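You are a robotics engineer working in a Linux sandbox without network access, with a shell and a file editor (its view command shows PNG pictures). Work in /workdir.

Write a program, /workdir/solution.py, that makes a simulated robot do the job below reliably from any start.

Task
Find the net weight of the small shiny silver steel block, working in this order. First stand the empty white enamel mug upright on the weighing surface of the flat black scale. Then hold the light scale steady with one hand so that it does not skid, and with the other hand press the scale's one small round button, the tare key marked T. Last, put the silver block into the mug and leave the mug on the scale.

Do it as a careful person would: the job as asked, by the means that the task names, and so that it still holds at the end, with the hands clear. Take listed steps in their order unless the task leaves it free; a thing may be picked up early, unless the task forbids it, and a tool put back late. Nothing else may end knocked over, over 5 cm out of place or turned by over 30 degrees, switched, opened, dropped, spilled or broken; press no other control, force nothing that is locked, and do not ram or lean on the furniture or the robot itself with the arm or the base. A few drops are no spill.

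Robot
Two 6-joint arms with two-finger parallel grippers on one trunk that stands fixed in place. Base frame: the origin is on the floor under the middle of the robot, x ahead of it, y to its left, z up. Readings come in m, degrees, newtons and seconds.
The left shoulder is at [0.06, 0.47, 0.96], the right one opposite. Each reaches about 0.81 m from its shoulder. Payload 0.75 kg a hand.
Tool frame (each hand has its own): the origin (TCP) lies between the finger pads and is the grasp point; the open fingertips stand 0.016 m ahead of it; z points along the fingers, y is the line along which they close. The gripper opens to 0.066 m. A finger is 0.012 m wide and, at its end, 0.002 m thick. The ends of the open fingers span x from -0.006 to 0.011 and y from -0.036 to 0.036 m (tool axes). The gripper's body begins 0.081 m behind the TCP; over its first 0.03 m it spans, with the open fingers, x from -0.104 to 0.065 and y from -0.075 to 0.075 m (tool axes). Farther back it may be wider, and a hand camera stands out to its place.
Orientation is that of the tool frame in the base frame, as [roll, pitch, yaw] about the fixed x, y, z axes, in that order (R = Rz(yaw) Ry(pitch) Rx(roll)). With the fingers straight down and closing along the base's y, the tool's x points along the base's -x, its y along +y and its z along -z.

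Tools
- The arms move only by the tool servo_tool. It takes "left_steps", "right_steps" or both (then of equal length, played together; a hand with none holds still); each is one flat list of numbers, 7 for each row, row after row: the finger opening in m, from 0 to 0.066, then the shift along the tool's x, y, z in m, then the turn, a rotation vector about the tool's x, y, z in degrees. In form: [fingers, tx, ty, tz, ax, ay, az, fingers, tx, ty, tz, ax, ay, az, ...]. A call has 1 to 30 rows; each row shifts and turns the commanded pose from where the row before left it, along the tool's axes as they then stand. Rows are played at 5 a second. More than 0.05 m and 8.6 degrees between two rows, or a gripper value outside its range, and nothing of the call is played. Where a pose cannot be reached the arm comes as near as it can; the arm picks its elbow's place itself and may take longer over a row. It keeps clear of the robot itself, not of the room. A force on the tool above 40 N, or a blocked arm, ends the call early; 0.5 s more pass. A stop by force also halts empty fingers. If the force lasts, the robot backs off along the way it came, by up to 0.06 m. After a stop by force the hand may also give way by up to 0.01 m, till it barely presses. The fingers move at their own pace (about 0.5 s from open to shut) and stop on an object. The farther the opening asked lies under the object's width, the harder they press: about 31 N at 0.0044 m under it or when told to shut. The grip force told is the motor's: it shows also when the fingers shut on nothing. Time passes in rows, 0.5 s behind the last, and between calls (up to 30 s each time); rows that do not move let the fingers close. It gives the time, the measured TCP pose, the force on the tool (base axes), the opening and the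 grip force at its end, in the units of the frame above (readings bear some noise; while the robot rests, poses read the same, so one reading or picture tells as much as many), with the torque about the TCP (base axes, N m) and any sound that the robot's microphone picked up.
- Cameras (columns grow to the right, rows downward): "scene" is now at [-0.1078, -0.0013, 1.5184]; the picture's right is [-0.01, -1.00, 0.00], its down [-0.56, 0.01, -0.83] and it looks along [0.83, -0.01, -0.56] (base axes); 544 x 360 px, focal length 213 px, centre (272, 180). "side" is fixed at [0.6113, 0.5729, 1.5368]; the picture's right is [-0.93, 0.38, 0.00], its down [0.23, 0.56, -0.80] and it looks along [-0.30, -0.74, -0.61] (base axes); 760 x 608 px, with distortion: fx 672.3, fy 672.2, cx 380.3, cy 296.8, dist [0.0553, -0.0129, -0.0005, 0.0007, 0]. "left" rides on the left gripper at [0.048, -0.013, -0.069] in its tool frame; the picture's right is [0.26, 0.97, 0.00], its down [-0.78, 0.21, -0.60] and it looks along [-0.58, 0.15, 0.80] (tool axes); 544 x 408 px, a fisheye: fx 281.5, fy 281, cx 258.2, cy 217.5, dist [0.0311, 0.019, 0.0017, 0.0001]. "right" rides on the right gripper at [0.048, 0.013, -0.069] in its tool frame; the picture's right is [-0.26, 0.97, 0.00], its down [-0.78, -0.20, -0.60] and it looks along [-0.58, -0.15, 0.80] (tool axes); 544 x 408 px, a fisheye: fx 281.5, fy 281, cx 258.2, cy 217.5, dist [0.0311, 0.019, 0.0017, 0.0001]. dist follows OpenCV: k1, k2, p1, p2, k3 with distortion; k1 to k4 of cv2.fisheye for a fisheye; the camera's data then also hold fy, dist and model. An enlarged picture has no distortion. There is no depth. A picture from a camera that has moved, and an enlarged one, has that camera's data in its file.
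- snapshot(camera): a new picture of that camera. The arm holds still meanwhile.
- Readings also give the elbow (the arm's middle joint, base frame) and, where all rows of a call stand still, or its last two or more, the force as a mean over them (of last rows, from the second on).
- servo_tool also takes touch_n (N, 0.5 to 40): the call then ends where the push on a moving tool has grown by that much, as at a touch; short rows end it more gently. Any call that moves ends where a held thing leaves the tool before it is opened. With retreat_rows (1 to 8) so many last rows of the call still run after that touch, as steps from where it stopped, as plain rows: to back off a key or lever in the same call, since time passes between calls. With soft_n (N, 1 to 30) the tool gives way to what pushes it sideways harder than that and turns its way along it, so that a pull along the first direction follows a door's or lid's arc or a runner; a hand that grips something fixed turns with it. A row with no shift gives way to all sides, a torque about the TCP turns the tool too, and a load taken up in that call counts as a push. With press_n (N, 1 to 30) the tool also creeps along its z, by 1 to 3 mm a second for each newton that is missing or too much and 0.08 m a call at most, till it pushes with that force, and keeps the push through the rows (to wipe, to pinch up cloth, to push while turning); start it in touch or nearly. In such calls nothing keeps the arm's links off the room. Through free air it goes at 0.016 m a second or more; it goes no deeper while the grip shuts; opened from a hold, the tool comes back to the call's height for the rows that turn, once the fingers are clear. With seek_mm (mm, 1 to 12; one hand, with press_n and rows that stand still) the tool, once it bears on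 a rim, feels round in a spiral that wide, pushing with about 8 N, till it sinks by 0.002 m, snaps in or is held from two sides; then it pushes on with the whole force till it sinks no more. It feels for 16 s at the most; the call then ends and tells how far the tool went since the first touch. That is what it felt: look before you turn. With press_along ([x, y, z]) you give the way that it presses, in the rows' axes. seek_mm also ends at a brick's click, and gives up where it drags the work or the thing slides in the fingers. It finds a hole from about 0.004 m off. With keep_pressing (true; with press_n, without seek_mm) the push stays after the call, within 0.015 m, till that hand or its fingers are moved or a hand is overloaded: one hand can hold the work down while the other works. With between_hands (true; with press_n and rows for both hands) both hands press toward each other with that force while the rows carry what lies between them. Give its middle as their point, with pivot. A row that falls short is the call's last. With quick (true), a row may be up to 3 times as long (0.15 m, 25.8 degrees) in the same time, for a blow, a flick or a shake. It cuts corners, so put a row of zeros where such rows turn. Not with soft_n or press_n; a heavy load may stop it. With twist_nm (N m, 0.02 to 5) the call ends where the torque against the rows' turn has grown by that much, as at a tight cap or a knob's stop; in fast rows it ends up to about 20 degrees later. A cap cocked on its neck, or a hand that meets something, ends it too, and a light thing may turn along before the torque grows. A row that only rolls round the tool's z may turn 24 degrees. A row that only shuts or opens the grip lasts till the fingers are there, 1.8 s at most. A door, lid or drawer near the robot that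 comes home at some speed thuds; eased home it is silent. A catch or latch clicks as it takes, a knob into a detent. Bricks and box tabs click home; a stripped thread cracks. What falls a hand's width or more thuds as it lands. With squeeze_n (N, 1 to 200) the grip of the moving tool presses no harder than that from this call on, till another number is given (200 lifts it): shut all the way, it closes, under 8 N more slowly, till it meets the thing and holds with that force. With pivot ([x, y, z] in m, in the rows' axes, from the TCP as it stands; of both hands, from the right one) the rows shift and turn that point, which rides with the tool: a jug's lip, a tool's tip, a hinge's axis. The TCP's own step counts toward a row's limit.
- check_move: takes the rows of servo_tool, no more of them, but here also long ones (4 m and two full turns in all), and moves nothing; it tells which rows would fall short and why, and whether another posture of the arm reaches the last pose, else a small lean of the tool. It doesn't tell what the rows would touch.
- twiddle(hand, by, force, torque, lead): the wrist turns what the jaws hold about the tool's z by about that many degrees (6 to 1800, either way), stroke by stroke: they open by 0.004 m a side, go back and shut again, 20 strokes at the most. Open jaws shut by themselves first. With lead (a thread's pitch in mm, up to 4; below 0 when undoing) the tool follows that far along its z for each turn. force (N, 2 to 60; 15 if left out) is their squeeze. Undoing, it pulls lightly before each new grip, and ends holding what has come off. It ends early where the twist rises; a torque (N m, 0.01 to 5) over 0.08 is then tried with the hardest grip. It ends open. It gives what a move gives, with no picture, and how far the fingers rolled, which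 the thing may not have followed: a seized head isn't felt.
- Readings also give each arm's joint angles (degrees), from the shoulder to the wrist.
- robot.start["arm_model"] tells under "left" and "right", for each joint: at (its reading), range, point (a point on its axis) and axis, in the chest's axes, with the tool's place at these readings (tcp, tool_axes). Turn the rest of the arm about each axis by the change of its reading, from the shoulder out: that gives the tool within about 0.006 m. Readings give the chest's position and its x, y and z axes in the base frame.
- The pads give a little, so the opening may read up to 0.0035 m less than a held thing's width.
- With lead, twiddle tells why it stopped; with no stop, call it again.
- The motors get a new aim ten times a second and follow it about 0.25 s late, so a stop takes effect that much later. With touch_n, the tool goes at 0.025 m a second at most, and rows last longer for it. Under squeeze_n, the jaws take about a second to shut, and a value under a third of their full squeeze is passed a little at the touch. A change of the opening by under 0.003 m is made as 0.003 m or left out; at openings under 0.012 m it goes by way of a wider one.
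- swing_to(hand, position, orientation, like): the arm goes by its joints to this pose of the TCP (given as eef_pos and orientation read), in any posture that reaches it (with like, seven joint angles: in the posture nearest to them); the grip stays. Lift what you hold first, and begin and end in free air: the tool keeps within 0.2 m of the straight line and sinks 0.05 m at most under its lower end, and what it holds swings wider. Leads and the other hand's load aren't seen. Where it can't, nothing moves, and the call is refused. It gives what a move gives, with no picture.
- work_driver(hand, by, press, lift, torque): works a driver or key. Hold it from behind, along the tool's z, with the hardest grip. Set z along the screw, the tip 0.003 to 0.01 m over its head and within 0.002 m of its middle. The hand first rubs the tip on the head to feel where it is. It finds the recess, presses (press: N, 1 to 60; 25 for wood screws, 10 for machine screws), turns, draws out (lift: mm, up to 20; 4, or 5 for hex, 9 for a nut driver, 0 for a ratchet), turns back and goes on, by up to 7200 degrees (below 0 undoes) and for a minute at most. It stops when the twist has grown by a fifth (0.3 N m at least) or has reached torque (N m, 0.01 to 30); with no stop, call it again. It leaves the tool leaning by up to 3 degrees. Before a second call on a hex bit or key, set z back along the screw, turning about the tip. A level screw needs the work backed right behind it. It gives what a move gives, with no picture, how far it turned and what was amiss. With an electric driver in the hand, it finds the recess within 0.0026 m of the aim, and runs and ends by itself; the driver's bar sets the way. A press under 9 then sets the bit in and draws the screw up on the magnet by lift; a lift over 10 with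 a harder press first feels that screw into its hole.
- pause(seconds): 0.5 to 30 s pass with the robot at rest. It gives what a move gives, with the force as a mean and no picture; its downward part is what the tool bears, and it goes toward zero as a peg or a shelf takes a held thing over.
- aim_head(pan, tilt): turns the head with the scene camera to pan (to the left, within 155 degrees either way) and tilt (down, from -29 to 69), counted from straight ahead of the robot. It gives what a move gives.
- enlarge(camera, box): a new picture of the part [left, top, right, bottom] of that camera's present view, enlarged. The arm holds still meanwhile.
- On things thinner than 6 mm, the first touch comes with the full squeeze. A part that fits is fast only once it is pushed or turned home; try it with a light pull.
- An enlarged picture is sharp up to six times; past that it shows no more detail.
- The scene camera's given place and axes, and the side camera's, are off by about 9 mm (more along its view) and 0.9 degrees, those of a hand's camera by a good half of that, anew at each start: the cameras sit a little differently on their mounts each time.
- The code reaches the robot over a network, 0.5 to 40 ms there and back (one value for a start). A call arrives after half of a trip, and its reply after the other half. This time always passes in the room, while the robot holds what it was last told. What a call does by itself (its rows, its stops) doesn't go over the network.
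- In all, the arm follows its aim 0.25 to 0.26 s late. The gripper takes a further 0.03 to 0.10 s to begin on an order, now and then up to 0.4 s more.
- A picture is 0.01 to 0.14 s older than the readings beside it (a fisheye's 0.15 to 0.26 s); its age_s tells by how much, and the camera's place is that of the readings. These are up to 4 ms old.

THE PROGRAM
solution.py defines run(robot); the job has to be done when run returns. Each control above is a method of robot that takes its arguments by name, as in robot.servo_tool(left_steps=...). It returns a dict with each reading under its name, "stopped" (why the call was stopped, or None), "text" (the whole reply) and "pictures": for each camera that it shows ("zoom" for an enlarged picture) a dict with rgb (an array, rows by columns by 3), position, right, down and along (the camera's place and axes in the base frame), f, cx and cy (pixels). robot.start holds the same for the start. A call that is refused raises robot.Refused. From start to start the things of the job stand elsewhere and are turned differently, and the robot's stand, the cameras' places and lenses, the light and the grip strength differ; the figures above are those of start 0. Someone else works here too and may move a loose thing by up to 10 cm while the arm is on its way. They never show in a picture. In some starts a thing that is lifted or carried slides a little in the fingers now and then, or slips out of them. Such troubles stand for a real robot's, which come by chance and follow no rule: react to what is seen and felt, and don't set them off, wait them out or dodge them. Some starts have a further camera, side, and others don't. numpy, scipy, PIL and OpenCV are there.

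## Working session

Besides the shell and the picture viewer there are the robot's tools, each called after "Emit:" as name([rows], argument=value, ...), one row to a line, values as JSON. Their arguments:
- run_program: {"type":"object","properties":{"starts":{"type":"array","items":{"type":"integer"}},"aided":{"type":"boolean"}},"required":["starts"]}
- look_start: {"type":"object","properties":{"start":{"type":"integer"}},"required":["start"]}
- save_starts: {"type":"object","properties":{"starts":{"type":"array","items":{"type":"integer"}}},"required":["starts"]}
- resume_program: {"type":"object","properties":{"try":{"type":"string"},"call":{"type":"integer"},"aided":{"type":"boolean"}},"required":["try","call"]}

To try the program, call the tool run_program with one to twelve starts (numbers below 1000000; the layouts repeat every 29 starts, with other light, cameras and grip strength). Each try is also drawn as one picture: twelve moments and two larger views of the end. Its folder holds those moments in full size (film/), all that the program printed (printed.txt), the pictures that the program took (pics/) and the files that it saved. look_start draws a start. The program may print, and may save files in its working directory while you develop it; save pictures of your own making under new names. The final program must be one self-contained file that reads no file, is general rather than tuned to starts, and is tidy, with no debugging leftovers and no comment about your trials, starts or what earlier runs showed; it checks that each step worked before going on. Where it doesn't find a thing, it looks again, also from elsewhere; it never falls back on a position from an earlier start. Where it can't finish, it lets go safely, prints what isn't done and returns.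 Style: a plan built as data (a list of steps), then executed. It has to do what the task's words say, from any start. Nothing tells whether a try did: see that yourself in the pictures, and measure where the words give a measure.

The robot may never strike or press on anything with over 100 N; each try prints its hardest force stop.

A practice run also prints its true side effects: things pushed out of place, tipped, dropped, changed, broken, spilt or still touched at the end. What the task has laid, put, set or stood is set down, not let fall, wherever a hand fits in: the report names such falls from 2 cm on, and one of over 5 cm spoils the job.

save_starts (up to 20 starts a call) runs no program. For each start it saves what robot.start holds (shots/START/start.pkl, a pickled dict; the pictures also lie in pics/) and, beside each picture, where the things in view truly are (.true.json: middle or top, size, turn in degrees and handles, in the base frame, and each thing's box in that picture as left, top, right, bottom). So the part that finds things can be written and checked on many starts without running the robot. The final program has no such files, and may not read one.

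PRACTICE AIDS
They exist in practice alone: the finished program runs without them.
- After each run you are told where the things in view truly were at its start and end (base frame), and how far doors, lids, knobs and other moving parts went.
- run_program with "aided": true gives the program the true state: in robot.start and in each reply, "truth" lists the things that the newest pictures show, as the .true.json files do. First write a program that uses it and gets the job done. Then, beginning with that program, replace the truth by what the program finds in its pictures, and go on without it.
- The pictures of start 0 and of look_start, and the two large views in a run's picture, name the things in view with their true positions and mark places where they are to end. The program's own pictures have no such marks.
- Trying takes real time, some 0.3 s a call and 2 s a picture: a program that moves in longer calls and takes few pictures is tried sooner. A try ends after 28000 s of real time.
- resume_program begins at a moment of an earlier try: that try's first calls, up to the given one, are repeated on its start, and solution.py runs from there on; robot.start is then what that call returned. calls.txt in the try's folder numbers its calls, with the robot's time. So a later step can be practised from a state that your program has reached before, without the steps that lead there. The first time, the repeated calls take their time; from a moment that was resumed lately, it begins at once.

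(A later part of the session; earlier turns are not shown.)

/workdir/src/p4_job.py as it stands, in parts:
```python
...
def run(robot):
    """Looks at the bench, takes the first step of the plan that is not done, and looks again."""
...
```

Emit:
run_program(starts=[165,150,155,151,174,175,176,177], aided=true)

```text
start 165: the program ran to its end; ended at 220 s after 159 calls; force stops 0; side effects: none; picture: runs/026_start165/film.png
truly, at the start (base frame, m): enamel mug middle [0.348, -0.019, 0.94], turned -170.0 degrees; parts scale pan top [0.503, 0.217, 0.918], turned 11.0 degrees; parts scale middle [0.506, 0.199, 0.909], turned 11.0 degrees; parts scale tare button middle [0.577, 0.125, 0.919], slid to -0.0 (shut 0.0, open 0.002); steel spacer block middle [0.344, 0.098, 0.907], turned 107.0 degrees; wire splice with sleeve middle [0.4, -0.55, 0.907], turned 100.0 degrees; tinned lug on a board middle [0.4, -0.37, 0.911], turned -90.0 degrees; dial gauge plunger middle [0.55, -0.29, 1.054], slid to -0.0 (shut 0.0, open 0.03); solder spool middle [0.5, -0.403, 0.914], turned -90.0 degrees; dial gauge stand middle [0.563, -0.29, 0.995], turned -90.0 degrees; tapper spindle middle [0.46, -0.81, 1.06], slid to 0.0 (shut 0.0, open 0.012); finishing rag middle [0.533, 0.364, 0.902], its own corners [[0.613, 0.328, 0.901], [0.609, 0.328, 0.903], [0.46, 0.331, 0.901], [0.457, 0.334, 0.901]], 55% lying open; powder coated bracket middle [0.34, 0.55, 0.917], turned 100.0 degrees
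truly, at the end (base frame, m): enamel mug middle [0.479, 0.228, 0.958], turned -163.0 degrees; parts scale pan top [0.503, 0.217, 0.918], turned 11.0 degrees; parts scale middle [0.506, 0.199, 0.909], turned 11.0 degrees; parts scale tare button middle [0.577, 0.125, 0.919], slid to -0.0 (shut 0.0, open 0.002); steel spacer block middle [0.495, 0.229, 0.929], turned 151.0 degrees; powder coated bracket middle [0.34, 0.55, 0.917], turned 100.0 degrees; wire splice with sleeve middle [0.4, -0.55, 0.907], turned 100.0 degrees; tinned lug on a board middle [0.4, -0.37, 0.911], turned -90.0 degrees; gummed carburetor middle [0.42, 0.65, 0.926], turned 105.0 degrees; solder spool middle [0.5, -0.403, 0.914], turned -90.0 degrees; dial gauge plunger middle [0.55, -0.29, 1.054], slid to -0.0 (shut 0.0, open 0.03); finishing rag middle [0.533, 0.364, 0.902], its own corners [[0.613, 0.328, 0.901], [0.609, 0.328, 0.903], [0.46, 0.331, 0.901], [0.457, 0.334, 0.901]], 55% lying open; tapper spindle middle [0.46, -0.81, 1.06], slid to 0.0 (shut 0.0, open 0.012); dial gauge stand middle [0.563, -0.29, 0.995], turned -90.0 degrees
truly, parts that move: parts scale tare button slides from 0 (shut) to 2 (open) mm: -0 at the start, -0 to 1.2 on the way, -0 at the end; dial gauge plunger slides from 0 (shut) to 30 (open) mm: -0 at the start, -0 to -0 on the way, -0 at the end; tapper spindle slides from 0 (shut) to 12 (open) mm: 0 at the start, 0 to 0 on the way, 0 at the end; paint shaker switch turns from 0 (shut) to 50 (open) degrees: -0 at the start, -0 to -0 on the way, -0 at the end; tape drawer slides from 0 (shut) to 328 (open) mm: 0 at the start, 0 to 0 on the way, 0 at the end; ultrasonic cleaner switch turns from 0 (shut) to 50 (open) degrees: -0 at the start, -0 to -0 on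 the way, -0 at the end; paint shaker cradle turns from -40 (shut) to 40 (open) degrees: -40 at the start, -40 to -40 on the way, -40 at the end; screwdriver drawer slides from 0 (shut) to 328 (open) mm: -0 at the start, -0 to -0 on the way, -0 at the end
Done; the display shows a net weight of 140 g.

start 150: the program ran to its end; ended at 281 s after 198 calls; force stops 0; side effects: none; picture: runs/026_start150/film.png
truly, at the start (base frame, m): enamel mug middle [0.436, 0.097, 0.94], turned 95.0 degrees; parts scale pan top [0.549, 0.311, 0.918], turned -3.0 degrees; parts scale middle [0.548, 0.293, 0.909], turned -3.0 degrees; hydraulic shop press middle [-2.18, -0.37, 0.765], turned 90.0 degrees; parts scale tare button middle [0.598, 0.204, 0.919], slid to -0.0 (shut 0.0, open 0.002); steel spacer block middle [0.311, 0.262, 0.907], turned 94.0 degrees; wire splice with sleeve middle [0.4, -0.45, 0.907], turned 100.0 degrees; tapper spindle middle [0.46, -0.71, 1.06], slid to 0.0 (shut 0.0, open 0.012); tinned lug on a board middle [0.4, -0.27, 0.911], turned -90.0 degrees; tapper crank middle [0.46, -0.769, 1.151], turned to 0.0 degrees (shut 0.0, open 4320.0); solder spool middle [0.5, -0.303, 0.914], turned -90.0 degrees; dial gauge plunger middle [0.55, -0.19, 1.054], slid to -0.0 (shut 0.0, open 0.03); finishing rag middle [0.533, 0.464, 0.902], its own corners [[0.613, 0.428, 0.901], [0.609, 0.428, 0.903], [0.46, 0.431, 0.901], [0.457, 0.434, 0.901]], 55% lying open; paint shaker switch middle [0.654, 0.21, 0.929], turned to -0.0 degrees (shut 0.0, open 50.0); marker drawer middle [0.476, -0.548, 0.765], slid to 0.0 (shut 0.0, open 0.328); dial gauge stand middle [0.563, -0.19, 0.995], turned -90.0 degrees
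truly, at the end (base frame, m): enamel mug middle [0.534, 0.309, 0.958], turned 109.0 degrees; parts scale pan top [0.547, 0.279, 0.918], turned -4.0 degrees; parts scale middle [0.546, 0.261, 0.909], turned -4.0 degrees; hydraulic shop press middle [-2.18, -0.37, 0.765], turned 90.0 degrees; parts scale tare button middle [0.595, 0.171, 0.919], slid to -0.0 (shut 0.0, open 0.002); steel spacer block middle [0.544, 0.293, 0.929], turned 160.0 degrees; wire splice with sleeve middle [0.4, -0.45, 0.907], turned 100.0 degrees; powder coated bracket middle [0.34, 0.65, 0.917], turned 100.0 degrees; tinned lug on a board middle [0.4, -0.27, 0.911], turned -90.0 degrees; tapper crank middle [0.46, -0.769, 1.151], turned to 0.0 degrees (shut 0.0, open 4320.0); finishing rag middle [0.532, 0.463, 0.902], its own corners [[0.613, 0.428, 0.901], [0.609, 0.429, 0.903], [0.452, 0.433, 0.902], [0.457, 0.431, 0.901]], 55% lying open; gummed carburetor middle [0.42, 0.75, 0.926], turned 105.0 degrees; solder spool middle [0.5, -0.303, 0.914], turned -90.0 degrees; dial gauge plunger middle [0.55, -0.19, 1.054], slid to -0.0 (shut 0.0, open 0.03)
truly, parts that move: parts scale tare button slides from 0 (shut) to 2 (open) mm: -0 at the start, -0 to 2 on the way, -0 at the end; tapper spindle slides from 0 (shut) to 12 (open) mm: 0 at the start, 0 to 0 on the way, 0 at the end; tapper crank turns from 0 (shut) to 4320 (open) degrees: 0 at the start, 0 to 0 on the way, 0 at the end; dial gauge plunger slides from 0 (shut) to 30 (open) mm: -0 at the start, -0 to -0 on the way, -0 at the end; paint shaker switch turns from 0 (shut) to 50 (open) degrees: -0 at the start, -0 to -0 on the way, -0 at the end; marker drawer slides from 0 (shut) to 328 (open) mm: 0 at the start, 0 to 0 on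 the way, 0 at the end; paint shaker cradle turns from -40 (shut) to 40 (open) degrees: -40 at the start, -40 to -40 on the way, -40 at the end; ultrasonic cleaner switch turns from 0 (shut) to 50 (open) degrees: -0 at the start, -0 to -0 on the way, -0 at the end
Done; the display shows a net weight of 140 g.

start 155: the program ran to its end; ended at 439 s after 333 calls; force stops 36, the hardest at 40 N; side effects: none; picture: runs/026_start155/film.png
truly, at the start (base frame, m): enamel mug middle [0.429, -0.018, 0.94], turned -54.0 degrees; parts scale pan top [0.524, 0.265, 0.918], turned -105.0 degrees; parts scale middle [0.507, 0.27, 0.909], turned -105.0 degrees; hydraulic shop press middle [-2.18, -0.37, 0.765], turned 90.0 degrees; parts scale tare button middle [0.41, 0.239, 0.919], slid to -0.0 (shut 0.0, open 0.002); steel spacer block middle [0.327, 0.115, 0.907], turned 71.0 degrees; wire splice with sleeve middle [0.4, -0.45, 0.907], turned 100.0 degrees; tapper spindle middle [0.46, -0.71, 1.06], slid to 0.0 (shut 0.0, open 0.012); tinned lug on a board middle [0.4, -0.27, 0.911], turned -90.0 degrees; tapper crank middle [0.46, -0.769, 1.151], turned to 0.0 degrees (shut 0.0, open 4320.0); solder spool middle [0.5, -0.303, 0.914], turned -90.0 degrees; dial gauge plunger middle [0.55, -0.19, 1.054], slid to -0.0 (shut 0.0, open 0.03); marker drawer middle [0.476, -0.548, 0.765], slid to 0.0 (shut 0.0, open 0.328); finishing rag middle [0.533, 0.464, 0.902], its own corners [[0.613, 0.428, 0.901], [0.609, 0.428, 0.903], [0.46, 0.431, 0.901], [0.457, 0.434, 0.901]], 55% lying open; dial gauge stand middle [0.563, -0.19, 0.995], turned -90.0 degrees
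truly, at the end (base frame, m): enamel mug middle [0.533, 0.255, 0.958], turned 4.0 degrees; parts scale pan top [0.521, 0.25, 0.918], turned -105.0 degrees; parts scale middle [0.504, 0.255, 0.909], turned -105.0 degrees; hydraulic shop press middle [-2.18, -0.37, 0.765], turned 90.0 degrees; parts scale tare button middle [0.406, 0.224, 0.919], slid to -0.0 (shut 0.0, open 0.002); steel spacer block middle [0.327, 0.115, 0.907], turned 71.0 degrees; wire splice with sleeve middle [0.4, -0.45, 0.907], turned 100.0 degrees; powder coated bracket middle [0.34, 0.65, 0.917], turned 100.0 degrees; tinned lug on a board middle [0.4, -0.27, 0.911], turned -90.0 degrees; tapper crank middle [0.46, -0.769, 1.151], turned to 0.0 degrees (shut 0.0, open 4320.0); finishing rag middle [0.533, 0.464, 0.902], its own corners [[0.613, 0.428, 0.901], [0.609, 0.428, 0.903], [0.46, 0.431, 0.901], [0.457, 0.434, 0.901]], 55% lying open; gummed carburetor middle [0.42, 0.75, 0.926], turned 105.0 degrees; solder spool middle [0.5, -0.303, 0.914], turned -90.0 degrees; dial gauge plunger middle [0.55, -0.19, 1.054], slid to -0.0 (shut 0.0, open 0.03)
truly, parts that move: parts scale tare button slides from 0 (shut) to 2 (open) mm: -0 at the start, -0 to 2 on the way, -0 at the end; tapper spindle slides from 0 (shut) to 12 (open) mm: 0 at the start, 0 to 0 on the way, 0 at the end; tapper crank turns from 0 (shut) to 4320 (open) degrees: 0 at the start, 0 to 0 on the way, 0 at the end; dial gauge plunger slides from 0 (shut) to 30 (open) mm: -0 at the start, -0 to -0 on the way, -0 at the end; marker drawer slides from 0 (shut) to 328 (open) mm: 0 at the start, 0 to 0 on the way, 0 at the end; paint shaker switch turns from 0 (shut) to 50 (open) degrees: -0 at the start, -0 to -0 on the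 way, -0 at the end; paint shaker cradle turns from -40 (shut) to 40 (open) degrees: -40 at the start, -40 to -40 on the way, -40 at the end; ultrasonic cleaner switch turns from 0 (shut) to 50 (open) degrees: -0 at the start, -0 to -0 on the way, -0 at the end
ld the scale and press its tare key: the right arm was stopped: stopped in row 7 (right hand): the force on the tool passed its limit at 40 N (the readings are from after the stop); the commanded pose is now the measured one
Trying to hold the scale and press its tare key: the right arm was stopped: stopped in row 7 (right hand): the force on the tool passed its limit at 40 N (the readings are from after the stop); the commanded pose is now the measured one
Trying to hold the scale and press its tare key: the right arm was stopped: stopped in row 7 (right hand): the force on the tool passed its limit at 40 N (the readings are from after the stop); the commanded pose is now the measured one
Trying to hold the scale and press its tare key: the fingers met something on their way to the scale
Trying to hold the scale and press its tare key: the right arm was stopped: stopped in row 7 (right hand): the force on the tool passed its limit at 40 N (the readings are from after the stop); the commanded pose is now the measured one
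Trying to hold the scale and press its tare key: the right arm was stopped: stopped in row 7 (right hand): the force on the tool passed its limit at 40 N (the readings are from after the stop); the commanded pose is now the measured one
Trying to hold the scale and press its tare key: the right arm was stopped: stopped in row 7 (right hand): the force on the tool passed its limit at 40 N (the readings are from after the stop); the commanded pose is now the measured one
Trying to hold the scale and press its tare key: the fingers met something on their way to the scale
Trying to hold the scale and press its tare key: the right arm was stopped: stopped in row 7 (right hand): the force on the tool passed its limit at 40 N (the readings are from after the stop); the commanded pose is now the measured one
Trying to hold the scale and press its tare key: the right arm was stopped: stopped in row 7 (right hand): the force on the tool passed its limit at 40 N (the readings are from after the stop); the commanded pose is now the measured one
Trying to hold the scale and press its tare key: the right arm was stopped: stopped in row 8 (right hand): the force on the tool passed its limit at 40 N (the readings are from after the stop); the commanded pose is now the measured one
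Trying to hold the scale and press its tare key: the fingers met something on their way to the scale
Not done: hold the scale and press its tare key; put the block into the mug

start 151: the program ran to its end; ended at 226 s after 167 calls; force stops 0; side effects: none; picture: runs/026_start151/film.png
truly, at the start (base frame, m): enamel mug middle [0.42, 0.021, 0.94], turned 148.0 degrees; parts scale pan top [0.534, 0.258, 0.918], turned -2.0 degrees; parts scale middle [0.533, 0.24, 0.909], turned -2.0 degrees; hydraulic shop press middle [-2.18, -0.37, 0.765], turned 90.0 degrees; parts scale tare button middle [0.586, 0.152, 0.919], slid to -0.0 (shut 0.0, open 0.002); steel spacer block middle [0.303, 0.291, 0.907], turned 59.0 degrees; wire splice with sleeve middle [0.4, -0.45, 0.907], turned 100.0 degrees; tapper spindle middle [0.46, -0.71, 1.06], slid to 0.0 (shut 0.0, open 0.012); tinned lug on a board middle [0.4, -0.27, 0.911], turned -90.0 degrees; tapper crank middle [0.46, -0.769, 1.151], turned to 0.0 degrees (shut 0.0, open 4320.0); solder spool middle [0.5, -0.303, 0.914], turned -90.0 degrees; dial gauge plunger middle [0.55, -0.19, 1.054], slid to -0.0 (shut 0.0, open 0.03); marker drawer middle [0.476, -0.548, 0.765], slid to 0.0 (shut 0.0, open 0.328); dial gauge stand middle [0.563, -0.19, 0.995], turned -90.0 degrees; finishing rag middle [0.533, 0.464, 0.902], its own corners [[0.613, 0.428, 0.901], [0.609, 0.428, 0.903], [0.46, 0.431, 0.901], [0.457, 0.434, 0.901]], 55% lying open; paint shaker switch middle [0.654, 0.21, 0.929], turned to -0.0 degrees (shut 0.0, open 50.0)
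truly, at the end (base frame, m): enamel mug middle [0.518, 0.284, 0.958], turned 136.0 degrees; parts scale pan top [0.534, 0.258, 0.918], turned -2.0 degrees; parts scale middle [0.533, 0.24, 0.909], turned -2.0 degrees; hydraulic shop press middle [-2.18, -0.37, 0.765], turned 90.0 degrees; parts scale tare button middle [0.586, 0.152, 0.919], slid to -0.0 (shut 0.0, open 0.002); steel spacer block middle [0.54, 0.271, 0.929], turned 161.0 degrees; wire splice with sleeve middle [0.4, -0.45, 0.907], turned 100.0 degrees; powder coated bracket middle [0.34, 0.65, 0.917], turned 100.0 degrees; tapper spindle middle [0.46, -0.71, 1.06], slid to 0.0 (shut 0.0, open 0.012); tinned lug on a board middle [0.4, -0.27, 0.911], turned -90.0 degrees; tapper crank middle [0.46, -0.769, 1.151], turned to 0.0 degrees (shut 0.0, open 4320.0); finishing rag middle [0.533, 0.464, 0.902], its own corners [[0.613, 0.428, 0.901], [0.609, 0.428, 0.903], [0.46, 0.431, 0.901], [0.457, 0.434, 0.901]], 55% lying open; solder spool middle [0.5, -0.303, 0.914], turned -90.0 degrees; gummed carburetor middle [0.42, 0.75, 0.926], turned 105.0 degrees; dial gauge plunger middle [0.55, -0.19, 1.054], slid to -0.0 (shut 0.0, open 0.03)
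truly, parts that move: parts scale tare button slides from 0 (shut) to 2 (open) mm: -0 at the start, -0 to 2 on the way, -0 at the end; tapper spindle slides from 0 (shut) to 12 (open) mm: 0 at the start, 0 to 0 on the way, 0 at the end; tapper crank turns from 0 (shut) to 4320 (open) degrees: 0 at the start, 0 to 0 on the way, 0 at the end; dial gauge plunger slides from 0 (shut) to 30 (open) mm: -0 at the start, -0 to -0 on the way, -0 at the end; marker drawer slides from 0 (shut) to 328 (open) mm: 0 at the start, 0 to 0 on the way, 0 at the end; paint shaker switch turns from 0 (shut) to 50 (open) degrees: -0 at the start, -0 to -0 on the way, -0 at the end; paint shaker cradle turns from -40 (shut) to 40 (open) degrees: -40 at the start, -40 to -40 on the way, -40 at the end; tape drawer slides from 0 (shut) to 328 (open) mm: 0 at the start, 0 to 0 on the way, 0 at the end
Done; the display shows a net weight of 140 g.

start 174: the program ran to its end; ended at 274 s after 195 calls; force stops 0; side effects: none; picture: runs/026_start174/film.png
truly, at the start (base frame, m): enamel mug middle [0.449, -0.153, 0.94], turned -136.0 degrees; parts scale pan top [0.533, 0.12, 0.918], turned -103.0 degrees; parts scale middle [0.515, 0.124, 0.909], turned -103.0 degrees; parts scale tare button middle [0.419, 0.09, 0.919], slid to -0.0 (shut 0.0, open 0.002); steel spacer block middle [0.351, 0.02, 0.907], turned -100.0 degrees; dial gauge plunger middle [0.6, -0.34, 1.054], slid to -0.0 (shut 0.0, open 0.03); tinned lug on a board middle [0.45, -0.42, 0.911], turned -90.0 degrees
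truly, at the end (base frame, m): enamel mug middle [0.539, 0.114, 0.958], turned -60.0 degrees; parts scale pan top [0.533, 0.12, 0.918], turned -103.0 degrees; parts scale middle [0.515, 0.124, 0.909], turned -103.0 degrees; parts scale tare button middle [0.419, 0.09, 0.919], slid to -0.0 (shut 0.0, open 0.002); steel spacer block middle [0.542, 0.12, 0.929], turned -40.0 degrees; powder coated bracket middle [0.39, 0.5, 0.917], turned 100.0 degrees; tinned lug on a board middle [0.45, -0.42, 0.911], turned -90.0 degrees; gummed carburetor middle [0.47, 0.6, 0.926], turned 105.0 degrees; wire splice with sleeve middle [0.45, -0.6, 0.907], turned 100.0 degrees; dial gauge plunger middle [0.6, -0.34, 1.054], slid to -0.0 (shut 0.0, open 0.03); solder spool middle [0.55, -0.453, 0.914], turned -90.0 degrees; dial gauge stand middle [0.613, -0.34, 0.995], turned -90.0 degrees; finishing rag middle [0.583, 0.314, 0.902], its own corners [[0.663, 0.278, 0.901], [0.659, 0.278, 0.903], [0.51, 0.281, 0.901], [0.507, 0.284, 0.901]], 55% lying open
truly, parts that move: parts scale tare button slides from 0 (shut) to 2 (open) mm: -0 at the start, -0 to 2 on the way, -0 at the end; dial gauge plunger slides from 0 (shut) to 30 (open) mm: -0 at the start, -0 to -0 on the way, -0 at the end; paint shaker switch turns from 0 (shut) to 50 (open) degrees: -0 at the start, -0 to -0 on the way, -0 at the end; screwdriver drawer slides from 0 (shut) to 328 (open) mm: -0 at the start, -0 to -0 on the way, -0 at the end; tape drawer slides from 0 (shut) to 328 (open) mm: 0 at the start, 0 to 0 on the way, 0 at the end; paint shaker cradle turns from -40 (shut) to 40 (open) degrees: -40 at the start, -40 to -40 on the way, -40 at the end; soldering station dial turns from 0 (shut) to 200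 (open) degrees: 0 at the start, 0 to 0 on the way, 0 at the end; ultrasonic cleaner switch turns from 0 (shut) to 50 (open) degrees: -0 at the start, -0 to -0 on the way, -0 at the end
Trying to put the block into the mug: the left arm was stopped: stopped in row 6 (left hand): the held thing left the tool; the commanded pose is now the measured one
Done; the display shows a net weight of 140 g.

start 175: the program ran to its end; ended at 208 s after 146 calls; force stops 0; side effects: none; picture: runs/026_start175/film.png
truly, at the start (base frame, m): enamel mug middle [0.344, -0.073, 0.94], turned -110.0 degrees; parts scale pan top [0.528, 0.196, 0.918], turned -25.0 degrees; parts scale middle [0.52, 0.18, 0.909], turned -25.0 degrees; hydraulic shop press middle [-2.18, -0.47, 0.765], turned 90.0 degrees; parts scale tare button middle [0.534, 0.079, 0.919], slid to -0.0 (shut 0.0, open 0.002); steel spacer block middle [0.356, 0.212, 0.907], turned -150.0 degrees; wire splice with sleeve middle [0.4, -0.55, 0.907], turned 100.0 degrees; tinned lug on a board middle [0.4, -0.37, 0.911], turned -90.0 degrees; dial gauge plunger middle [0.55, -0.29, 1.054], slid to -0.0 (shut 0.0, open 0.03); solder spool middle [0.5, -0.403, 0.914], turned -90.0 degrees; dial gauge stand middle [0.563, -0.29, 0.995], turned -90.0 degrees; finishing rag middle [0.533, 0.364, 0.902], its own corners [[0.613, 0.328, 0.901], [0.609, 0.328, 0.903], [0.46, 0.331, 0.901], [0.457, 0.334, 0.901]], 55% lying open; powder coated bracket middle [0.34, 0.55, 0.917], turned 100.0 degrees
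truly, at the end (base frame, m): enamel mug middle [0.54, 0.215, 0.958], turned -19.0 degrees; parts scale pan top [0.528, 0.196, 0.918], turned -25.0 degrees; parts scale middle [0.52, 0.18, 0.909], turned -25.0 degrees; hydraulic shop press middle [-2.18, -0.47, 0.765], turned 90.0 degrees; parts scale tare button middle [0.533, 0.078, 0.919], slid to -0.0 (shut 0.0, open 0.002); steel spacer block middle [0.535, 0.216, 0.929], turned -30.0 degrees; powder coated bracket middle [0.34, 0.55, 0.917], turned 100.0 degrees; wire splice with sleeve middle [0.4, -0.55, 0.907], turned 100.0 degrees; tinned lug on a board middle [0.4, -0.37, 0.911], turned -90.0 degrees; gummed carburetor middle [0.42, 0.65, 0.926], turned 105.0 degrees; solder spool middle [0.5, -0.403, 0.914], turned -90.0 degrees; dial gauge plunger middle [0.55, -0.29, 1.054], slid to -0.0 (shut 0.0, open 0.03); finishing rag middle [0.532, 0.363, 0.902], its own corners [[0.613, 0.328, 0.901], [0.609, 0.329, 0.903], [0.452, 0.333, 0.902], [0.457, 0.331, 0.901]], 55% lying open; tapper spindle middle [0.46, -0.81, 1.06], slid to 0.0 (shut 0.0, open 0.012); dial gauge stand middle [0.563, -0.29, 0.995], turned -90.0 degrees
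truly, parts that move: parts scale tare button slides from 0 (shut) to 2 (open) mm: -0 at the start, -0 to 1.3 on the way, -0 at the end; dial gauge plunger slides from 0 (shut) to 30 (open) mm: -0 at the start, -0 to -0 on the way, -0 at the end; paint shaker switch turns from 0 (shut) to 50 (open) degrees: -0 at the start, -0 to -0 on the way, -0 at the end; paint shaker cradle turns from -40 (shut) to 40 (open) degrees: -40 at the start, -40 to -40 on the way, -40 at the end; tape drawer slides from 0 (shut) to 328 (open) mm: 0 at the start, 0 to 0 on the way, 0 at the end; ultrasonic cleaner switch turns from 0 (shut) to 50 (open) degrees: -0 at the start, -0 to -0 on the way, -0 at the end; screwdriver drawer slides from 0 (shut) to 328 (open) mm: -0 at the start, -0 to -0 on the way, -0 at the end; soldering station dial turns from 0 (shut) to 200 (open) degrees: 0 at the start, 0 to 0 on the way, 0 at the end
Done; the display shows a net weight of 140 g.

start 176: the program ran to its end; ended at 280 s after 204 calls; force stops 0; side effects: none; picture: runs/026_start176/film.png
truly, at the start (base frame, m): enamel mug middle [0.33, -0.127, 0.94], turned 172.0 degrees; parts scale pan top [0.535, 0.074, 0.918], turned 7.0 degrees; parts scale middle [0.537, 0.056, 0.909], turned 7.0 degrees; hydraulic shop press middle [-2.18, -0.57, 0.765], turned 90.0 degrees; parts scale tare button middle [0.603, -0.022, 0.919], slid to -0.0 (shut 0.0, open 0.002); steel spacer block middle [0.306, -0.042, 0.907], turned 83.0 degrees; dial gauge plunger middle [0.55, -0.39, 1.054], slid to -0.0 (shut 0.0, open 0.03); tinned lug on a board middle [0.4, -0.47, 0.911], turned -90.0 degrees; dial gauge stand middle [0.563, -0.39, 0.995], turned -90.0 degrees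; finishing rag middle [0.533, 0.264, 0.902], its own corners [[0.613, 0.228, 0.901], [0.609, 0.228, 0.903], [0.46, 0.231, 0.901], [0.457, 0.234, 0.901]], 55% lying open; soldering iron lead middle [0.624, -0.244, 0.906]; powder coated bracket middle [0.34, 0.45, 0.917], turned 100.0 degrees; solder spool middle [0.5, -0.503, 0.914], turned -90.0 degrees
truly, at the end (base frame, m): enamel mug middle [0.522, 0.079, 0.958], turned -140.0 degrees; parts scale pan top [0.535, 0.074, 0.918], turned 7.0 degrees; parts scale middle [0.537, 0.056, 0.909], turned 7.0 degrees; hydraulic shop press middle [-2.18, -0.57, 0.765], turned 90.0 degrees; parts scale tare button middle [0.603, -0.022, 0.919], slid to -0.0 (shut 0.0, open 0.002); steel spacer block middle [0.537, 0.1, 0.929], turned 90.0 degrees; powder coated bracket middle [0.34, 0.45, 0.917], turned 100.0 degrees; tinned lug on a board middle [0.4, -0.47, 0.911], turned -90.0 degrees; gummed carburetor middle [0.42, 0.55, 0.926], turned 105.0 degrees; dial gauge plunger middle [0.55, -0.39, 1.054], slid to -0.0 (shut 0.0, open 0.03); wire splice with sleeve middle [0.4, -0.65, 0.907], turned 100.0 degrees; solder spool middle [0.5, -0.503, 0.914], turned -90.0 degrees; dial gauge stand middle [0.563, -0.39, 0.995], turned -90.0 degrees; finishing rag middle [0.533, 0.264, 0.902], its own corners [[0.613, 0.228, 0.901], [0.609, 0.228, 0.903], [0.46, 0.231, 0.901], [0.457, 0.234, 0.901]], 55% lying open; rusty coat hook middle [0.4, 0.8, 0.919], turned 110.0 degrees
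truly, parts that move: parts scale tare button slides from 0 (shut) to 2 (open) mm: -0 at the start, -0 to 1 on the way, -0 at the end; dial gauge plunger slides from 0 (shut) to 30 (open) mm: -0 at the start, -0 to -0 on the way, -0 at the end; paint shaker switch turns from 0 (shut) to 50 (open) degrees: -0 at the start, -0 to -0 on the way, -0 at the end; paint shaker cradle turns from -40 (shut) to 40 (open) degrees: -40 at the start, -40 to -40 on the way, -40 at the end; tape drawer slides from 0 (shut) to 328 (open) mm: 0 at the start, 0 to 0 on the way, 0 at the end; ultrasonic cleaner switch turns from 0 (shut) to 50 (open) degrees: -0 at the start, -0 to -0 on the way, -0 at the end; screwdriver drawer slides from 0 (shut) to 328 (open) mm: -0 at the start, -0 to -0 on the way, -0 at the end; soldering station dial turns from 0 (shut) to 200 (open) degrees: 0 at the start, 0 to 0 on the way, 0 at the end
Trying to stand the mug on the scale: the mug has been moved
Trying to stand the mug on the scale: the mug is not well in the fingers
Trying to stand the mug on the scale: the right arm was stopped: stopped in row 1 (right hand): the held thing left the tool; the commanded pose is now the measured one
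Trying to put the block into the mug: the left arm was stopped: stopped in row 5 (left hand): the held thing left the tool; the commanded pose is now the measured one
Done; the display shows a net weight of 140 g.

start 177: the program ran to its end; ended at 300 s after 203 calls; force stops 0; side effects: none; picture: runs/026_start177/film.png
truly, at the start (base frame, m): enamel mug middle [0.408, -0.115, 0.94], turned 177.0 degrees; parts scale pan top [0.493, 0.07, 0.918], turned 134.0 degrees; parts scale middle [0.506, 0.082, 0.909], turned 134.0 degrees; hydraulic shop press middle [-2.18, -0.571, 0.765], turned 90.0 degrees; parts scale tare button middle [0.529, 0.182, 0.919], slid to -0.0 (shut 0.0, open 0.002); steel spacer block middle [0.332, -0.003, 0.907], turned 16.0 degrees; finishing rag middle [0.533, 0.264, 0.902], its own corners [[0.613, 0.229, 0.901], [0.609, 0.229, 0.903], [0.46, 0.231, 0.901], [0.457, 0.234, 0.901]], 55% lying open; powder coated bracket middle [0.34, 0.45, 0.917], turned 100.0 degrees
truly, at the end (base frame, m): enamel mug middle [0.499, 0.068, 0.958], turned -134.0 degrees; parts scale pan top [0.494, 0.071, 0.918], turned 134.0 degrees; parts scale middle [0.507, 0.084, 0.909], turned 134.0 degrees; hydraulic shop press middle [-2.18, -0.571, 0.765], turned 90.0 degrees; parts scale tare button middle [0.53, 0.183, 0.919], slid to -0.0 (shut 0.0, open 0.002); steel spacer block middle [0.524, 0.066, 0.942], turned 129.0 degrees; powder coated bracket middle [0.34, 0.45, 0.917], turned 100.0 degrees; tinned lug on a board middle [0.4, -0.47, 0.911], turned -90.0 degrees; gummed carburetor middle [0.42, 0.55, 0.926], turned 105.0 degrees; dial gauge plunger middle [0.55, -0.39, 1.054], slid to -0.0 (shut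 0.0, open 0.03); wire splice with sleeve middle [0.4, -0.65, 0.907], turned 100.0 degrees; solder spool middle [0.5, -0.502, 0.914], turned -90.0 degrees; dial gauge stand middle [0.563, -0.39, 0.995], turned -90.0 degrees; finishing rag middle [0.533, 0.264, 0.902], its own corners [[0.613, 0.229, 0.901], [0.609, 0.229, 0.903], [0.46, 0.231, 0.901], [0.457, 0.234, 0.901]], 55% lying open; rusty coat hook middle [0.4, 0.8, 0.919], turned 110.0 degrees
truly, parts that move: parts scale tare button slides from 0 (shut) to 2 (open) mm: -0 at the start, -0 to 2 on the way, -0 at the end; dial gauge plunger slides from 0 (shut) to 30 (open) mm: -0 at the start, -0 to -0 on the way, -0 at the end; paint shaker switch turns from 0 (shut) to 50 (open) degrees: -0 at the start, -0 to -0 on the way, -0 at the end; tape drawer slides from 0 (shut) to 328 (open) mm: 0 at the start, 0 to 0 on the way, 0 at the end; paint shaker cradle turns from -40 (shut) to 40 (open) degrees: -40 at the start, -40 to -40 on the way, -40 at the end; screwdriver drawer slides from 0 (shut) to 328 (open) mm: -0 at the start, -0 to -0 on the way, -0 at the end; soldering station dial turns from 0 (shut) to 200 (open) degrees: 0 at the start, 0 to 0 on the way, 0 at the end; ultrasonic cleaner switch turns from 0 (shut) to 50 (open) degrees: -0 at the start, -0 to -0 on the way, -0 at the end
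Trying to stand the mug on the scale: the mug is not where it was
Done; the display shows a net weight of 140 g.
```

```bash
cd /workdir && ./nv runs/026_start155 84 190 | grep -v locate | cut -c1-140; python3 - <<'E'
import pickle,numpy as np
log=pickle.load(open('runs/026_start155/log.pkl','rb'))
for i in list(range(125,165)):
    n,_,k,r=log[i]
    if n=='servo_tool' and 'right_steps' in k: print(i+1,len(list(k.values())[0])//7,r['right_eef_pos'],r['right_wrist_force'],r['right_joint angles'],r['stopped'] and r['stopped'][:17])
E
```

```text
 84 75.4 nudge l miss [-0. 1. -0.7] sag [-0.8 -0.4 -2.8] rot [-0.1 -0. -0.1] F [1.8, -1.8, 5.5] w 0.0032
 85 76.3 nudge l miss [-0.2 0.6 0.5] sag [-1. 0.2 -2.3] rot [-0.1 -0.2 -0. ] F [-0.2, -0.6, 5.2] w 0.0032
 86 78.5 grip l (0.027200000000000002,) w 0.0273 0.0 sag [-1.2 0.4 -2.3]
 87 80.2 nudge l miss [ 0.9 -0.5 -8.9] sag [ 1.9 0.2 -25.7] rot [0.3 0.7 0.2] F [0.6, 1.0, -9.6] w 0.0273
 94 83.8 SURVEY scale [ 3.9 -0.7 0. ] 0.0 mug [ 6.8 -0.4 -0.2] -4.0 block [ 3. -1.8 1.4] -0.4 end 6.3
 96 89.4 nudge r miss [1.1 1.7 0. ] sag [ 1.4 -1.9 -8.9] rot [0. 0. 0.] F [-12.4, -17.0, -12.2] w 0.0661
 96 89.4 travel r[t39 r-6 s0.552] [ 372.4 -15.1 1160.2] sag [ 1.4 -1.9 -8.9] rot [0. 0. 0.]
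 99 90.4 lean r seen [-1.4 0. 1.6] sd [0.2 0.4 0.3] offs [ 0.1 0.6 -0.1 0.4 -1. ]
 99 90.4 MEASURE r scale ok scale [ 3.2 2.8 -2.4] -0.7 mug [ 6.1 3.2 -2.6] -4.0 block [ 2.3 1.8 -1.1] -0.4
102 96.8 nudge l miss [ 0.7 -1. -4.3] sag [ 4.2 2. -17. ] rot [ 0. 0.6 -0.4] F [21.5, -3.7, 7.8] w 0.0661
102 96.8 travel l[t20 r-94 s0.541] [ 497.3 301.1 1055.7] sag [ 4.2 2. -17. ] rot [ 0. 0.6 -0.4]
105 97.8 lean l seen [-0. -0. -1.] sd [0.3 0.3 0.1] offs [-0.1 0.2 -0.2 0.4 1.1]
105 97.8 MEASURE l scale ok scale [-1.5 0. -1.2] -0.0 mug [ 1.4 0.4 -1.4] -4.0 block [-2.4 -1. 0.1] -0.4
105 97.8 plan Tare 8.3 left False
107 103.2 nudge l miss [0.6 0.2 0.3] sag [ 4.4 -0.6 -15.6] rot [ 0.1 -0.2 -0.1] F [18.3, -6.9, 6.7] w 0.0661
107 103.2 travel l[t0 r-5 s0.499] [ 439.3 330. 1052.8] sag [ 4.4 -0.6 -15.6] rot [ 0.1 -0.2 -0.1]
110 104.2 lean l seen [-0.9 -0.2 -0.1] sd [0.4 0.2 0.1] offs [-0.1 0.1 -0.3 0.4 1. ]
110 104.2 MEASURE l scale ok scale [ 0.4 1.2 -1.6] 0.1 mug [ 3.3 1.6 -1.8] -4.0 block [-0.5 0.2 -0.3] -0.4
111 104.2 READ place mug hand 1.00 45 off 3
114 104.2 READ place mug head 1.00 88 off 1
116 106.1 nudge l miss [ 0.2 -1.2 4. ] sag [-0.5 -1.4 0.5] rot [-0. -0.4 -0. ] F [2.0, -0.5, 7.1] w 0.0661
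119 107.1 lean l seen [-0.6 0.1 -0. ] sd [0.2 0.2 0.1] offs [-0.1 0.1 -0.3 0.4 1. ]
119 107.1 MEASURE l scale ok scale [ 0.1 0.7 -0.5] 0.2 mug [ 3. 1.1 -0.7] -4.0 block [-0.8 -0.4 0.8] -0.4
121 107.1 READ place mug head 1.00 61 off 0
123 108.9 grip l (0,) w 0.0 21.9 sag [-0.4 -0.9 -2.3]
124 110.0 nudge l miss [0.9 0.6 1.4] sag [-0.2 0.1 -0.5] rot [-0.3 -0.5 0.1] F [1.2, -1.8, 6.3] w 0.0
125 111.1 nudge l miss [ 0.9 0.2 -0.6] sag [ 0.4 0.7 -0.1] rot [0.2 0. 0.2] F [2.4, 0.0, 6.8] w 0.0
126 112.0 nudge l miss [ 0.3 -1.2 -0.4] sag [ 0.8 -0.3 -0.5] rot [-0.1 0.1 -0.3] F [2.1, -1.2, 7.7] w 0.0
127 113.2 nudge l miss [-0.2 0.1 -0.1] sag [ 0.6 -0.2 -0.6] rot [ 0. -0. 0.] F [2.3, -1.2, 6.5] w 0.0
128 114.3 nudge l miss [-0.1 0.2 1.9] sag [ 0.5 -0. 1.3] rot [-0. -0.1 0. ] F [4.8, -2.0, 12.5] w 0.0
129 115.4 nudge l miss [ 0.1 -0. 2.9] sag [ 0.6 -0. 4.2] rot [-0. -0. 0.] F [7.4, -3.2, 18.7] w 0.0
130 116.5 nudge l miss [ 0.2 -0. 3. ] sag [ 0.7 -0. 7.2] rot [-0.2 -0.3 0. ] F [4.0, -2.3, 23.0] w 0.0
131 117.7 nudge l miss [0. 0.1 3. ] sag [ 0.7 0. 10.2] rot [-0.1 -0.5 0. ] F [3.7, -1.4, 25.9] w 0.0
131 117.7 READ press l False miss [ 0.4 -0.9 0.3] bear 10.2 F [3.7, -1.4, 25.9] scale [504. 255. 918.]
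133 123.5 nudge r miss [-0.4 1.1 -0.7] sag [ 0.2 0.4 -4.3] rot [-0.2 -0. 0.1] F [2.2, 3.2, 6.0] w 0.0661
133 123.5 travel r[t61 r-41 s0.563] [ 383.6 160.6 1036.7] sag [ 0.2 0.4 -4.3] rot [-0.2 -0. 0.1]
136 124.5 lean r seen [ 0.4 -0.9 0.8] sd [0.2 0.2 0.2] offs [ 0.1 0.3 -0.1 0.4 -1.3]
136 124.5 MEASURE r scale ok scale [-0.7 1.3 4.3] -0.6 mug [2.2 1.7 4.1] -4.0 block [-1.6 0.3 5.6] -0.4
138 124.5 READ place mug head 1.00 36 off 0
140 126.3 grip r (0,) w 0.0 22.9 sag [-0.1 0.7 -6.8]
141 128.5 nudge r miss [-0.8 -0.6 -0. ] sag [ -0.1 -1.9 -12. ] rot [-0.4 -0. 0. ] F [-18.1, -32.2, -2.5] w 0.0
142 129.6 nudge r miss [-1.6 -0.9 -2.4] sag [ -0.9 -2.4 -13.3] rot [-0.3 0.6 0. ] F [-18.6, -33.3, -1.6] w 0.0
143 130.5 nudge r miss [-0.8 0.1 -1.4] sag [ -1.6 -1.9 -14.3] rot [-0. 0.4 0. ] F [-18.4, -30.5, 0.4] w 0.0
144 131.4 nudge r miss [ 0.2 0.9 -0.1] sag [ -1.1 -0.7 -13.9] rot [-0.1 -0.1 0.1] F [-19.3, -32.3, -0.4] w 0.0
145 132.4 READ hold False w 0.0 bear 10.3 scale [504. 255. 918.]
146 133.6 nudge r miss [0.6 0. 0.1] sag [ -0.1 -1. -13.9] rot [ 0.1 -0. -0.2] F [6.6, 11.2, 4.2] w 0.0
147 134.7 nudge r miss [-0.3 0.1 0.1] sag [ -0.4 -0.9 -13.8] rot [-0.1 -0. 0.1] F [6.3, 12.2, 5.4] w 0.0
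148 135.8 nudge r miss [0.3 0.1 0.4] sag [ -0.1 -0.8 -13.4] rot [ 0.1 -0. 0. ] F [7.6, 13.4, 4.1] w 0.0
149 137.0 nudge r miss [-0.1 0.2 3. ] sag [ -0.2 -0.7 -10.4] rot [ 0.1 -0.1 -0.1] F [-8.3, -12.1, 2.6] w 0.0
150 138.1 nudge r miss [0.1 0.3 2.6] sag [-0.2 -0.4 -7.9] rot [ 0.2 -0.1 0.1] F [3.6, 5.7, 5.4] w 0.0
151 139.2 nudge r miss [0.1 0.3 3.4] sag [-0.1 -0.1 -4.6] rot [ 0.2 -0.1 -0.1] F [4.1, 7.4, 6.7] w 0.0
152 140.3 !! servo_tool None : click
152 140.3 nudge r miss [0.8 1.1 0.8] sag [ 0.6 0.9 -3.9] rot [ 0.6 -0.3 -0.1] F [16.0, 26.7, 8.8] w 0.0
152 140.3 READ press r True miss [ 1.7 2.9 -0.6] bear -3.9 F [16.0, 26.7, 8.8] scale [504. 255. 918.]
153 141.5 nudge r miss [ 0.3 -1.6 -5.9] sag [ 0.3 -1.7 -45.3] rot [-0.6 0.1 -0.3] F [-3.7, -9.0, -6.9] w 0.0
154 142.5 READ hold False w 0.0 bear 10.3 scale [504. 255. 918.]
155 143.6 !! servo_tool stopped in row 3 (right hand): the force on the tool passed its limit at 40 N (the readings are from after the stop)
156 145.8 !! servo_tool stopped in row 9 (right hand): the force on the tool passed its limit at 40 N (the readings are from after the stop)
157 147.7 !! servo_tool stopped in row 7 (right hand): the force on the tool passed its limit at 40 N (the readings are from after the stop)
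158 149.6 !! servo_tool stopped in row 7 (right hand): the force on the tool passed its limit at 40 N (the readings are from after the stop)
158 149.6 SETBACK the right arm was stopped: stopped in row 7 (right hand): the force on the tool passed its limit at 40 N (the readings are
159 151.3 nudge l miss [ 0.1 -0.3 11.4] sag [-2.1 0.8 -1.7] rot [-0.5 -1.3 -0.2] F [0.1, 1.1, -9.3] w 0.0
163 156.0 !! servo_tool stopped in row 3 (right hand): the force on the tool passed its limit at 40 N (the readings are from after the stop)
164 157.8 !! servo_tool stopped in row 7 (right hand): the force on the tool passed its limit at 40 N (the readings are from after the stop)
165 159.7 !! servo_tool stopped in row 7 (right hand): the force on the tool passed its limit at 40 N (the readings are from after the stop)
166 161.6 !! servo_tool stopped in row 7 (right hand): the force on the tool passed its limit at 40 N (the readings are from after the stop)
166 161.6 SETBACK the right arm was stopped: stopped in row 7 (right hand): the force on the tool passed its limit at 40 N (the readings are
167 162.7 !! servo_tool stopped in row 4 (right hand): the force on the tool passed its limit at 40 N (the readings are from after the stop)
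168 164.7 !! servo_tool stopped in row 8 (right hand): the force on the tool passed its limit at 40 N (the readings are from after the stop)
169 166.5 !! servo_tool stopped in row 7 (right hand): the force on the tool passed its limit at 40 N (the readings are from after the stop)
170 168.2 !! servo_tool stopped in row 7 (right hand): the force on the tool passed its limit at 40 N (the readings are from after the stop)
170 168.2 SETBACK the right arm was stopped: stopped in row 7 (right hand): the force on the tool passed its limit at 40 N (the readings are
171 170.0 nudge r miss [1.1 1.9 2.9] sag [ 2.6 6.6 -27.8] rot [ 0.5 -0.3 0.2] F [17.2, 28.8, 2.7] w 0.0
178 175.8 SURVEY scale [ 4.3 -0.7 0. ] -0.0 mug [ 7.4 -0.3 -0.2] -4.0 block [ 3.4 -1.7 1.4] -0.5 end 11.7
180 181.4 nudge r miss [-0.2 1.4 -0.1] sag [ -0.3 -1.7 -11.2] rot [0.2 0.1 0.1] F [-11.4, -16.4, -10.7] w 0.0658
180 181.4 travel r[t39 r-6 s0.552] [ 372.7 -15.1 1160.2] sag [ -0.3 -1.7 -11.2] rot [0.2 0.1 0.1]
183 182.4 lean r seen [-0.2 0.3 0.6] sd [0.2 0.4 0.3] offs [ 0.1 0.4 0. 0.4 -1.5]
183 182.4 MEASURE r scale ok scale [ 1.7 3. -1.5] -0.4 mug [ 4.8 3.4 -1.7] -4.0 block [ 0.8 2.1 -0.2] -0.5
186 188.8 nudge l miss [ 2.5 -1. 0. ] sag [-0.7 2.1 4.1] rot [-0.1 -0.4 0.3] F [5.1, -0.8, 6.1] w 0.0655
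186 188.8 travel l[t20 r-94 s0.540] [ 495.8 301.3 1056.6] sag [-0.7 2.1 4.1] rot [-0.1 -0.4 0.3]
189 189.8 lean l seen [ 0.1 -0. -0.5] sd [0.3 0.3 0.1] offs [-0.1 0.1 -0.3 0.5 1.1]
189 189.8 MEASURE l scale ok scale [-1.4 -0.3 -1.3] -0.0 mug [ 1.7 0.1 -1.4] -4.0 block [-2.4 -1.2 0.1] -0.5
189 189.8 plan Tare 8.3 left False
132 22 [0.381, 0.1534, 1.0726] [-14.1, -23.8, -7.2] [60.4, 37.4, 0.0, 50.7, 15.1, 32.8, -35.3] None
133 2 [0.3832, 0.1617, 1.0361] [2.2, 3.2, 6.0] [60.5, 39.4, 0.0, 55.1, 20.2, 25.5, -40.9] None
140 3 [0.3829, 0.162, 1.0336] [-1.6, -4.4, 3.4] [60.5, 39.5, 0.0, 55.4, 20.5, 25.2, -41.1] None
141 8 [0.3956, 0.2089, 0.9656] [-18.1, -32.2, -2.5] [62.0, 56.7, 0.0, 35.9, 14.0, 27.0, -33.6] None
142 3 [0.3972, 0.2147, 0.9521] [-18.6, -33.3, -1.6] [62.0, 59.9, 0.0, 32.1, 14.4, 27.7, -33.3] None
143 2 [0.3984, 0.217, 0.9506] [-18.4, -30.5, 0.4] [62.0, 61.1, 0.0, 30.3, 14.2, 28.0, -33.2] None
144 2 [0.3998, 0.2189, 0.95] [-19.3, -32.3, -0.4] [62.1, 62.4, 0.0, 27.9, 13.4, 29.0, -32.8] None
146 3 [0.4004, 0.2189, 0.9471] [6.6, 11.2, 4.2] [62.1, 62.5, 0.0, 28.2, 13.5, 28.5, -32.9] None
147 3 [0.4001, 0.219, 0.9442] [6.3, 12.2, 5.4] [62.1, 62.5, 0.0, 28.7, 13.7, 28.0, -33.2] None
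148 3 [0.4004, 0.2191, 0.9416] [7.6, 13.4, 4.1] [62.1, 62.6, 0.0, 29.2, 14.0, 27.3, -33.5] None
149 3 [0.4003, 0.2193, 0.9416] [-8.3, -12.1, 2.6] [62.1, 62.6, 0.0, 29.3, 14.1, 27.2, -33.6] None
150 3 [0.4004, 0.2196, 0.9411] [3.6, 5.7, 5.4] [62.1, 62.6, 0.0, 29.5, 14.3, 26.6, -33.8] None
151 3 [0.4005, 0.2199, 0.9414] [4.1, 7.4, 6.7] [62.1, 62.6, 0.0, 29.5, 14.4, 26.4, -34.0] None
152 3 [0.4011, 0.2206, 0.9391] [16.0, 26.7, 8.8] [62.1, 62.5, 0.0, 30.6, 15.3, 24.7, -34.8] None
153 3 [0.3998, 0.2165, 0.9493] [-3.7, -9.0, -6.9] [62.1, 61.6, 0.0, 29.3, 12.9, 28.9, -32.2] None
155 6 [0.3973, 0.2142, 0.9521] [-13.3, -21.3, 2.2] [62.1, 59.9, 0.0, 32.0, 13.8, 28.1, -33.2] stopped in row 3 
156 11 [0.3977, 0.2117, 0.967] [-18.6, -32.2, -2.3] [62.0, 57.8, 0.0, 33.9, 13.9, 27.2, -33.4] stopped in row 9 
157 9 [0.3978, 0.2113, 0.9697] [-18.5, -32.7, -2.5] [62.0, 57.7, 0.0, 33.5, 13.6, 27.7, -32.9] stopped in row 7 
158 9 [0.3983, 0.2113, 0.9692] [-18.0, -32.2, -1.5] [61.9, 58.0, 0.0, 33.0, 13.5, 28.1, -32.7] stopped in row 7 
163 6 [0.3969, 0.2102, 0.9808] [-18.4, -32.3, -2.2] [61.9, 56.8, 0.0, 33.2, 13.7, 28.7, -33.1] stopped in row 3 
164 9 [0.3968, 0.2071, 0.9857] [-18.6, -31.5, -3.3] [61.9, 55.0, 0.0, 36.1, 14.2, 27.1, -33.4] stopped in row 7 
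165 9 [0.3963, 0.2063, 0.9857] [-18.8, -31.8, -3.5] [61.9, 54.5, 0.0, 37.2, 14.7, 26.4, -34.1] stopped in row 7 
```

```bash
cd /workdir && cat > fs2.py <<'E'
import pickle,numpy as np,glob
from multiprocessing import Pool
def f(run):
    log=pickle.load(open(run+'/log.pkl','rb')); out=[]
    for i,(n,_,k,r) in enumerate(log):
        if n=='servo_tool':
            side='left' if 'left_steps' in k else 'right'; a=r[side+'_joint angles']; F=np.array(r[side+'_wrist_force'])
            sh=np.array([.06,.47 if side=='left' else -.47,.96]); u=np.array(r[side+'_eef_pos'])-sh; u[2]=0; u/=np.linalg.norm(u)
            out.append((run[5:],side,i+1,a[1],a[3],F@u,F[2],np.linalg.norm(F),bool(r['stopped'] and 'force' in r['stopped'])))
    return out
if __name__=='__main__':
    with Pool(2) as p: D=sum(p.map(f,sorted(glob.glob('runs/02[0-9]_*'))),[])
    pickle.dump(D,open('/tmp/F.pkl','wb'))
    for lo,hi in((0,30),(30,35),(35,40),(40,45),(45,50),(50,55),(55,60),(60,70),(70,80),(80,120)):
        S=[d for d in D if lo<=d[4]<hi]; a=np.array([d[5] for d in S]); 
        print(lo,hi,len(S),'along',np.percentile(a,[0,2,10,90,98,100]).round(),'stops',sum(d[8] for d in S))
    from collections import Counter
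    print(Counter((d[0],d[1]) for d in D if d[8]))
    for key in sorted({(d[0],d[1]) for d in D}):
        S=[d for d in D if (d[0],d[1])==key]; m=min(d[4] for d in S)
        if m<42: print(key,'min fold',m,'F+ %.0f F- %.0f'%(max(d[5] for d in S),min(d[5] for d in S)),'stops',sum(d[8] for d in S))
E
python3 fs2.py
```

```text
0 30 13 along [-38. -35. -29.  15.  19.  20.] stops 0
30 35 37 along [-38. -38. -38.  -3.  22.  31.] stops 11
35 40 66 along [-37. -37. -37.   7.  13.  23.] stops 21
40 45 141 along [-35. -35. -33.  17.  35.  38.] stops 9
45 50 349 along [-33. -31. -27.  21.  34.  36.] stops 0
50 55 881 along [-30. -28. -26.  16.  29.  34.] stops 0
55 60 795 along [-29. -25. -23.  27.  30.  32.] stops 0
60 70 1689 along [-26. -23. -20.  25.  28.  31.] stops 0
70 80 915 along [-23. -20. -11.  22.  24.  27.] stops 0
80 120 1352 along [-19. -15.  -2.  11.  20.  23.] stops 0
Counter({('026_start155', 'right'): 36, ('025_start155', 'right'): 4, ('022_start39', 'right'): 1})
('021_start34', 'right') min fold 41.4 F+ 30 F- -34 stops 0
('021_start47', 'right') min fold 34.1 F+ 34 F- -31 stops 0
('022_start39', 'right') min fold 36.3 F+ 33 F- -36 stops 1
('022_start57', 'left') min fold 35.5 F+ 28 F- -29 stops 0
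('022_start58', 'left') min fold 41.4 F+ 33 F- -34 stops 0
('022_start60', 'right') min fold 41.8 F+ 27 F- -26 stops 0
('022_start61', 'left') min fold 34.3 F+ 31 F- -30 stops 0
('022_start62', 'left') min fold 27.9 F+ 30 F- -30 stops 0
('023_start66', 'left') min fold 40.4 F+ 26 F- -23 stops 0
('023_start70', 'left') min fold 31.6 F+ 30 F- -28 stops 0
('023_start79', 'left') min fold 25.6 F+ 28 F- -32 stops 0
('024_start125', 'left') min fold 35.0 F+ 38 F- -33 stops 0
('024_start129', 'left') min fold 32.1 F+ 28 F- -28 stops 0
('024_start131', 'left') min fold 33.3 F+ 32 F- -32 stops 0
('024_start138', 'left') min fold 41.2 F+ 32 F- -30 stops 0
('024_start139', 'right') min fold 38.5 F+ 24 F- -27 stops 0
('024_start140', 'left') min fold 38.5 F+ 34 F- -31 stops 0
('024_start141', 'left') min fold 41.1 F+ 36 F- -33 stops 0
('024_start142', 'left') min fold 32.6 F+ 30 F- -28 stops 0
('025_start150', 'left') min fold 35.0 F+ 26 F- -29 stops 0
('025_start151', 'left') min fold 35.9 F+ 27 F- -29 stops 0
('025_start155', 'right') min fold 36.8 F+ 36 F- -36 stops 4
('025_start159', 'left') min fold 32.9 F+ 30 F- -29 stops 0
('025_start159', 'right') min fold 41.1 F+ 29 F- -32 stops 0
('025_start160', 'left') min fold 35.9 F+ 36 F- -32 stops 0
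('025_start165', 'left') min fold 37.9 F+ 30 F- -26 stops 0
('025_start171', 'left') min fold 40.6 F+ 29 F- -27 stops 0
('025_start173', 'left') min fold 32.4 F+ 33 F- -32 stops 0
('026_start150', 'left') min fold 26.7 F+ 27 F- -28 stops 0
('026_start151', 'left') min fold 27.6 F+ 27 F- -31 stops 0
('026_start155', 'right') min fold 27.9 F+ 36 F- -38 stops 36
('026_start165', 'left') min fold 35.8 F+ 29 F- -30 stops 0
('026_start176', 'left') min fold 41.5 F+ 31 F- -27 stops 0
('026_start177', 'left') min fold 34.2 F+ 31 F- -30 stops 0
```

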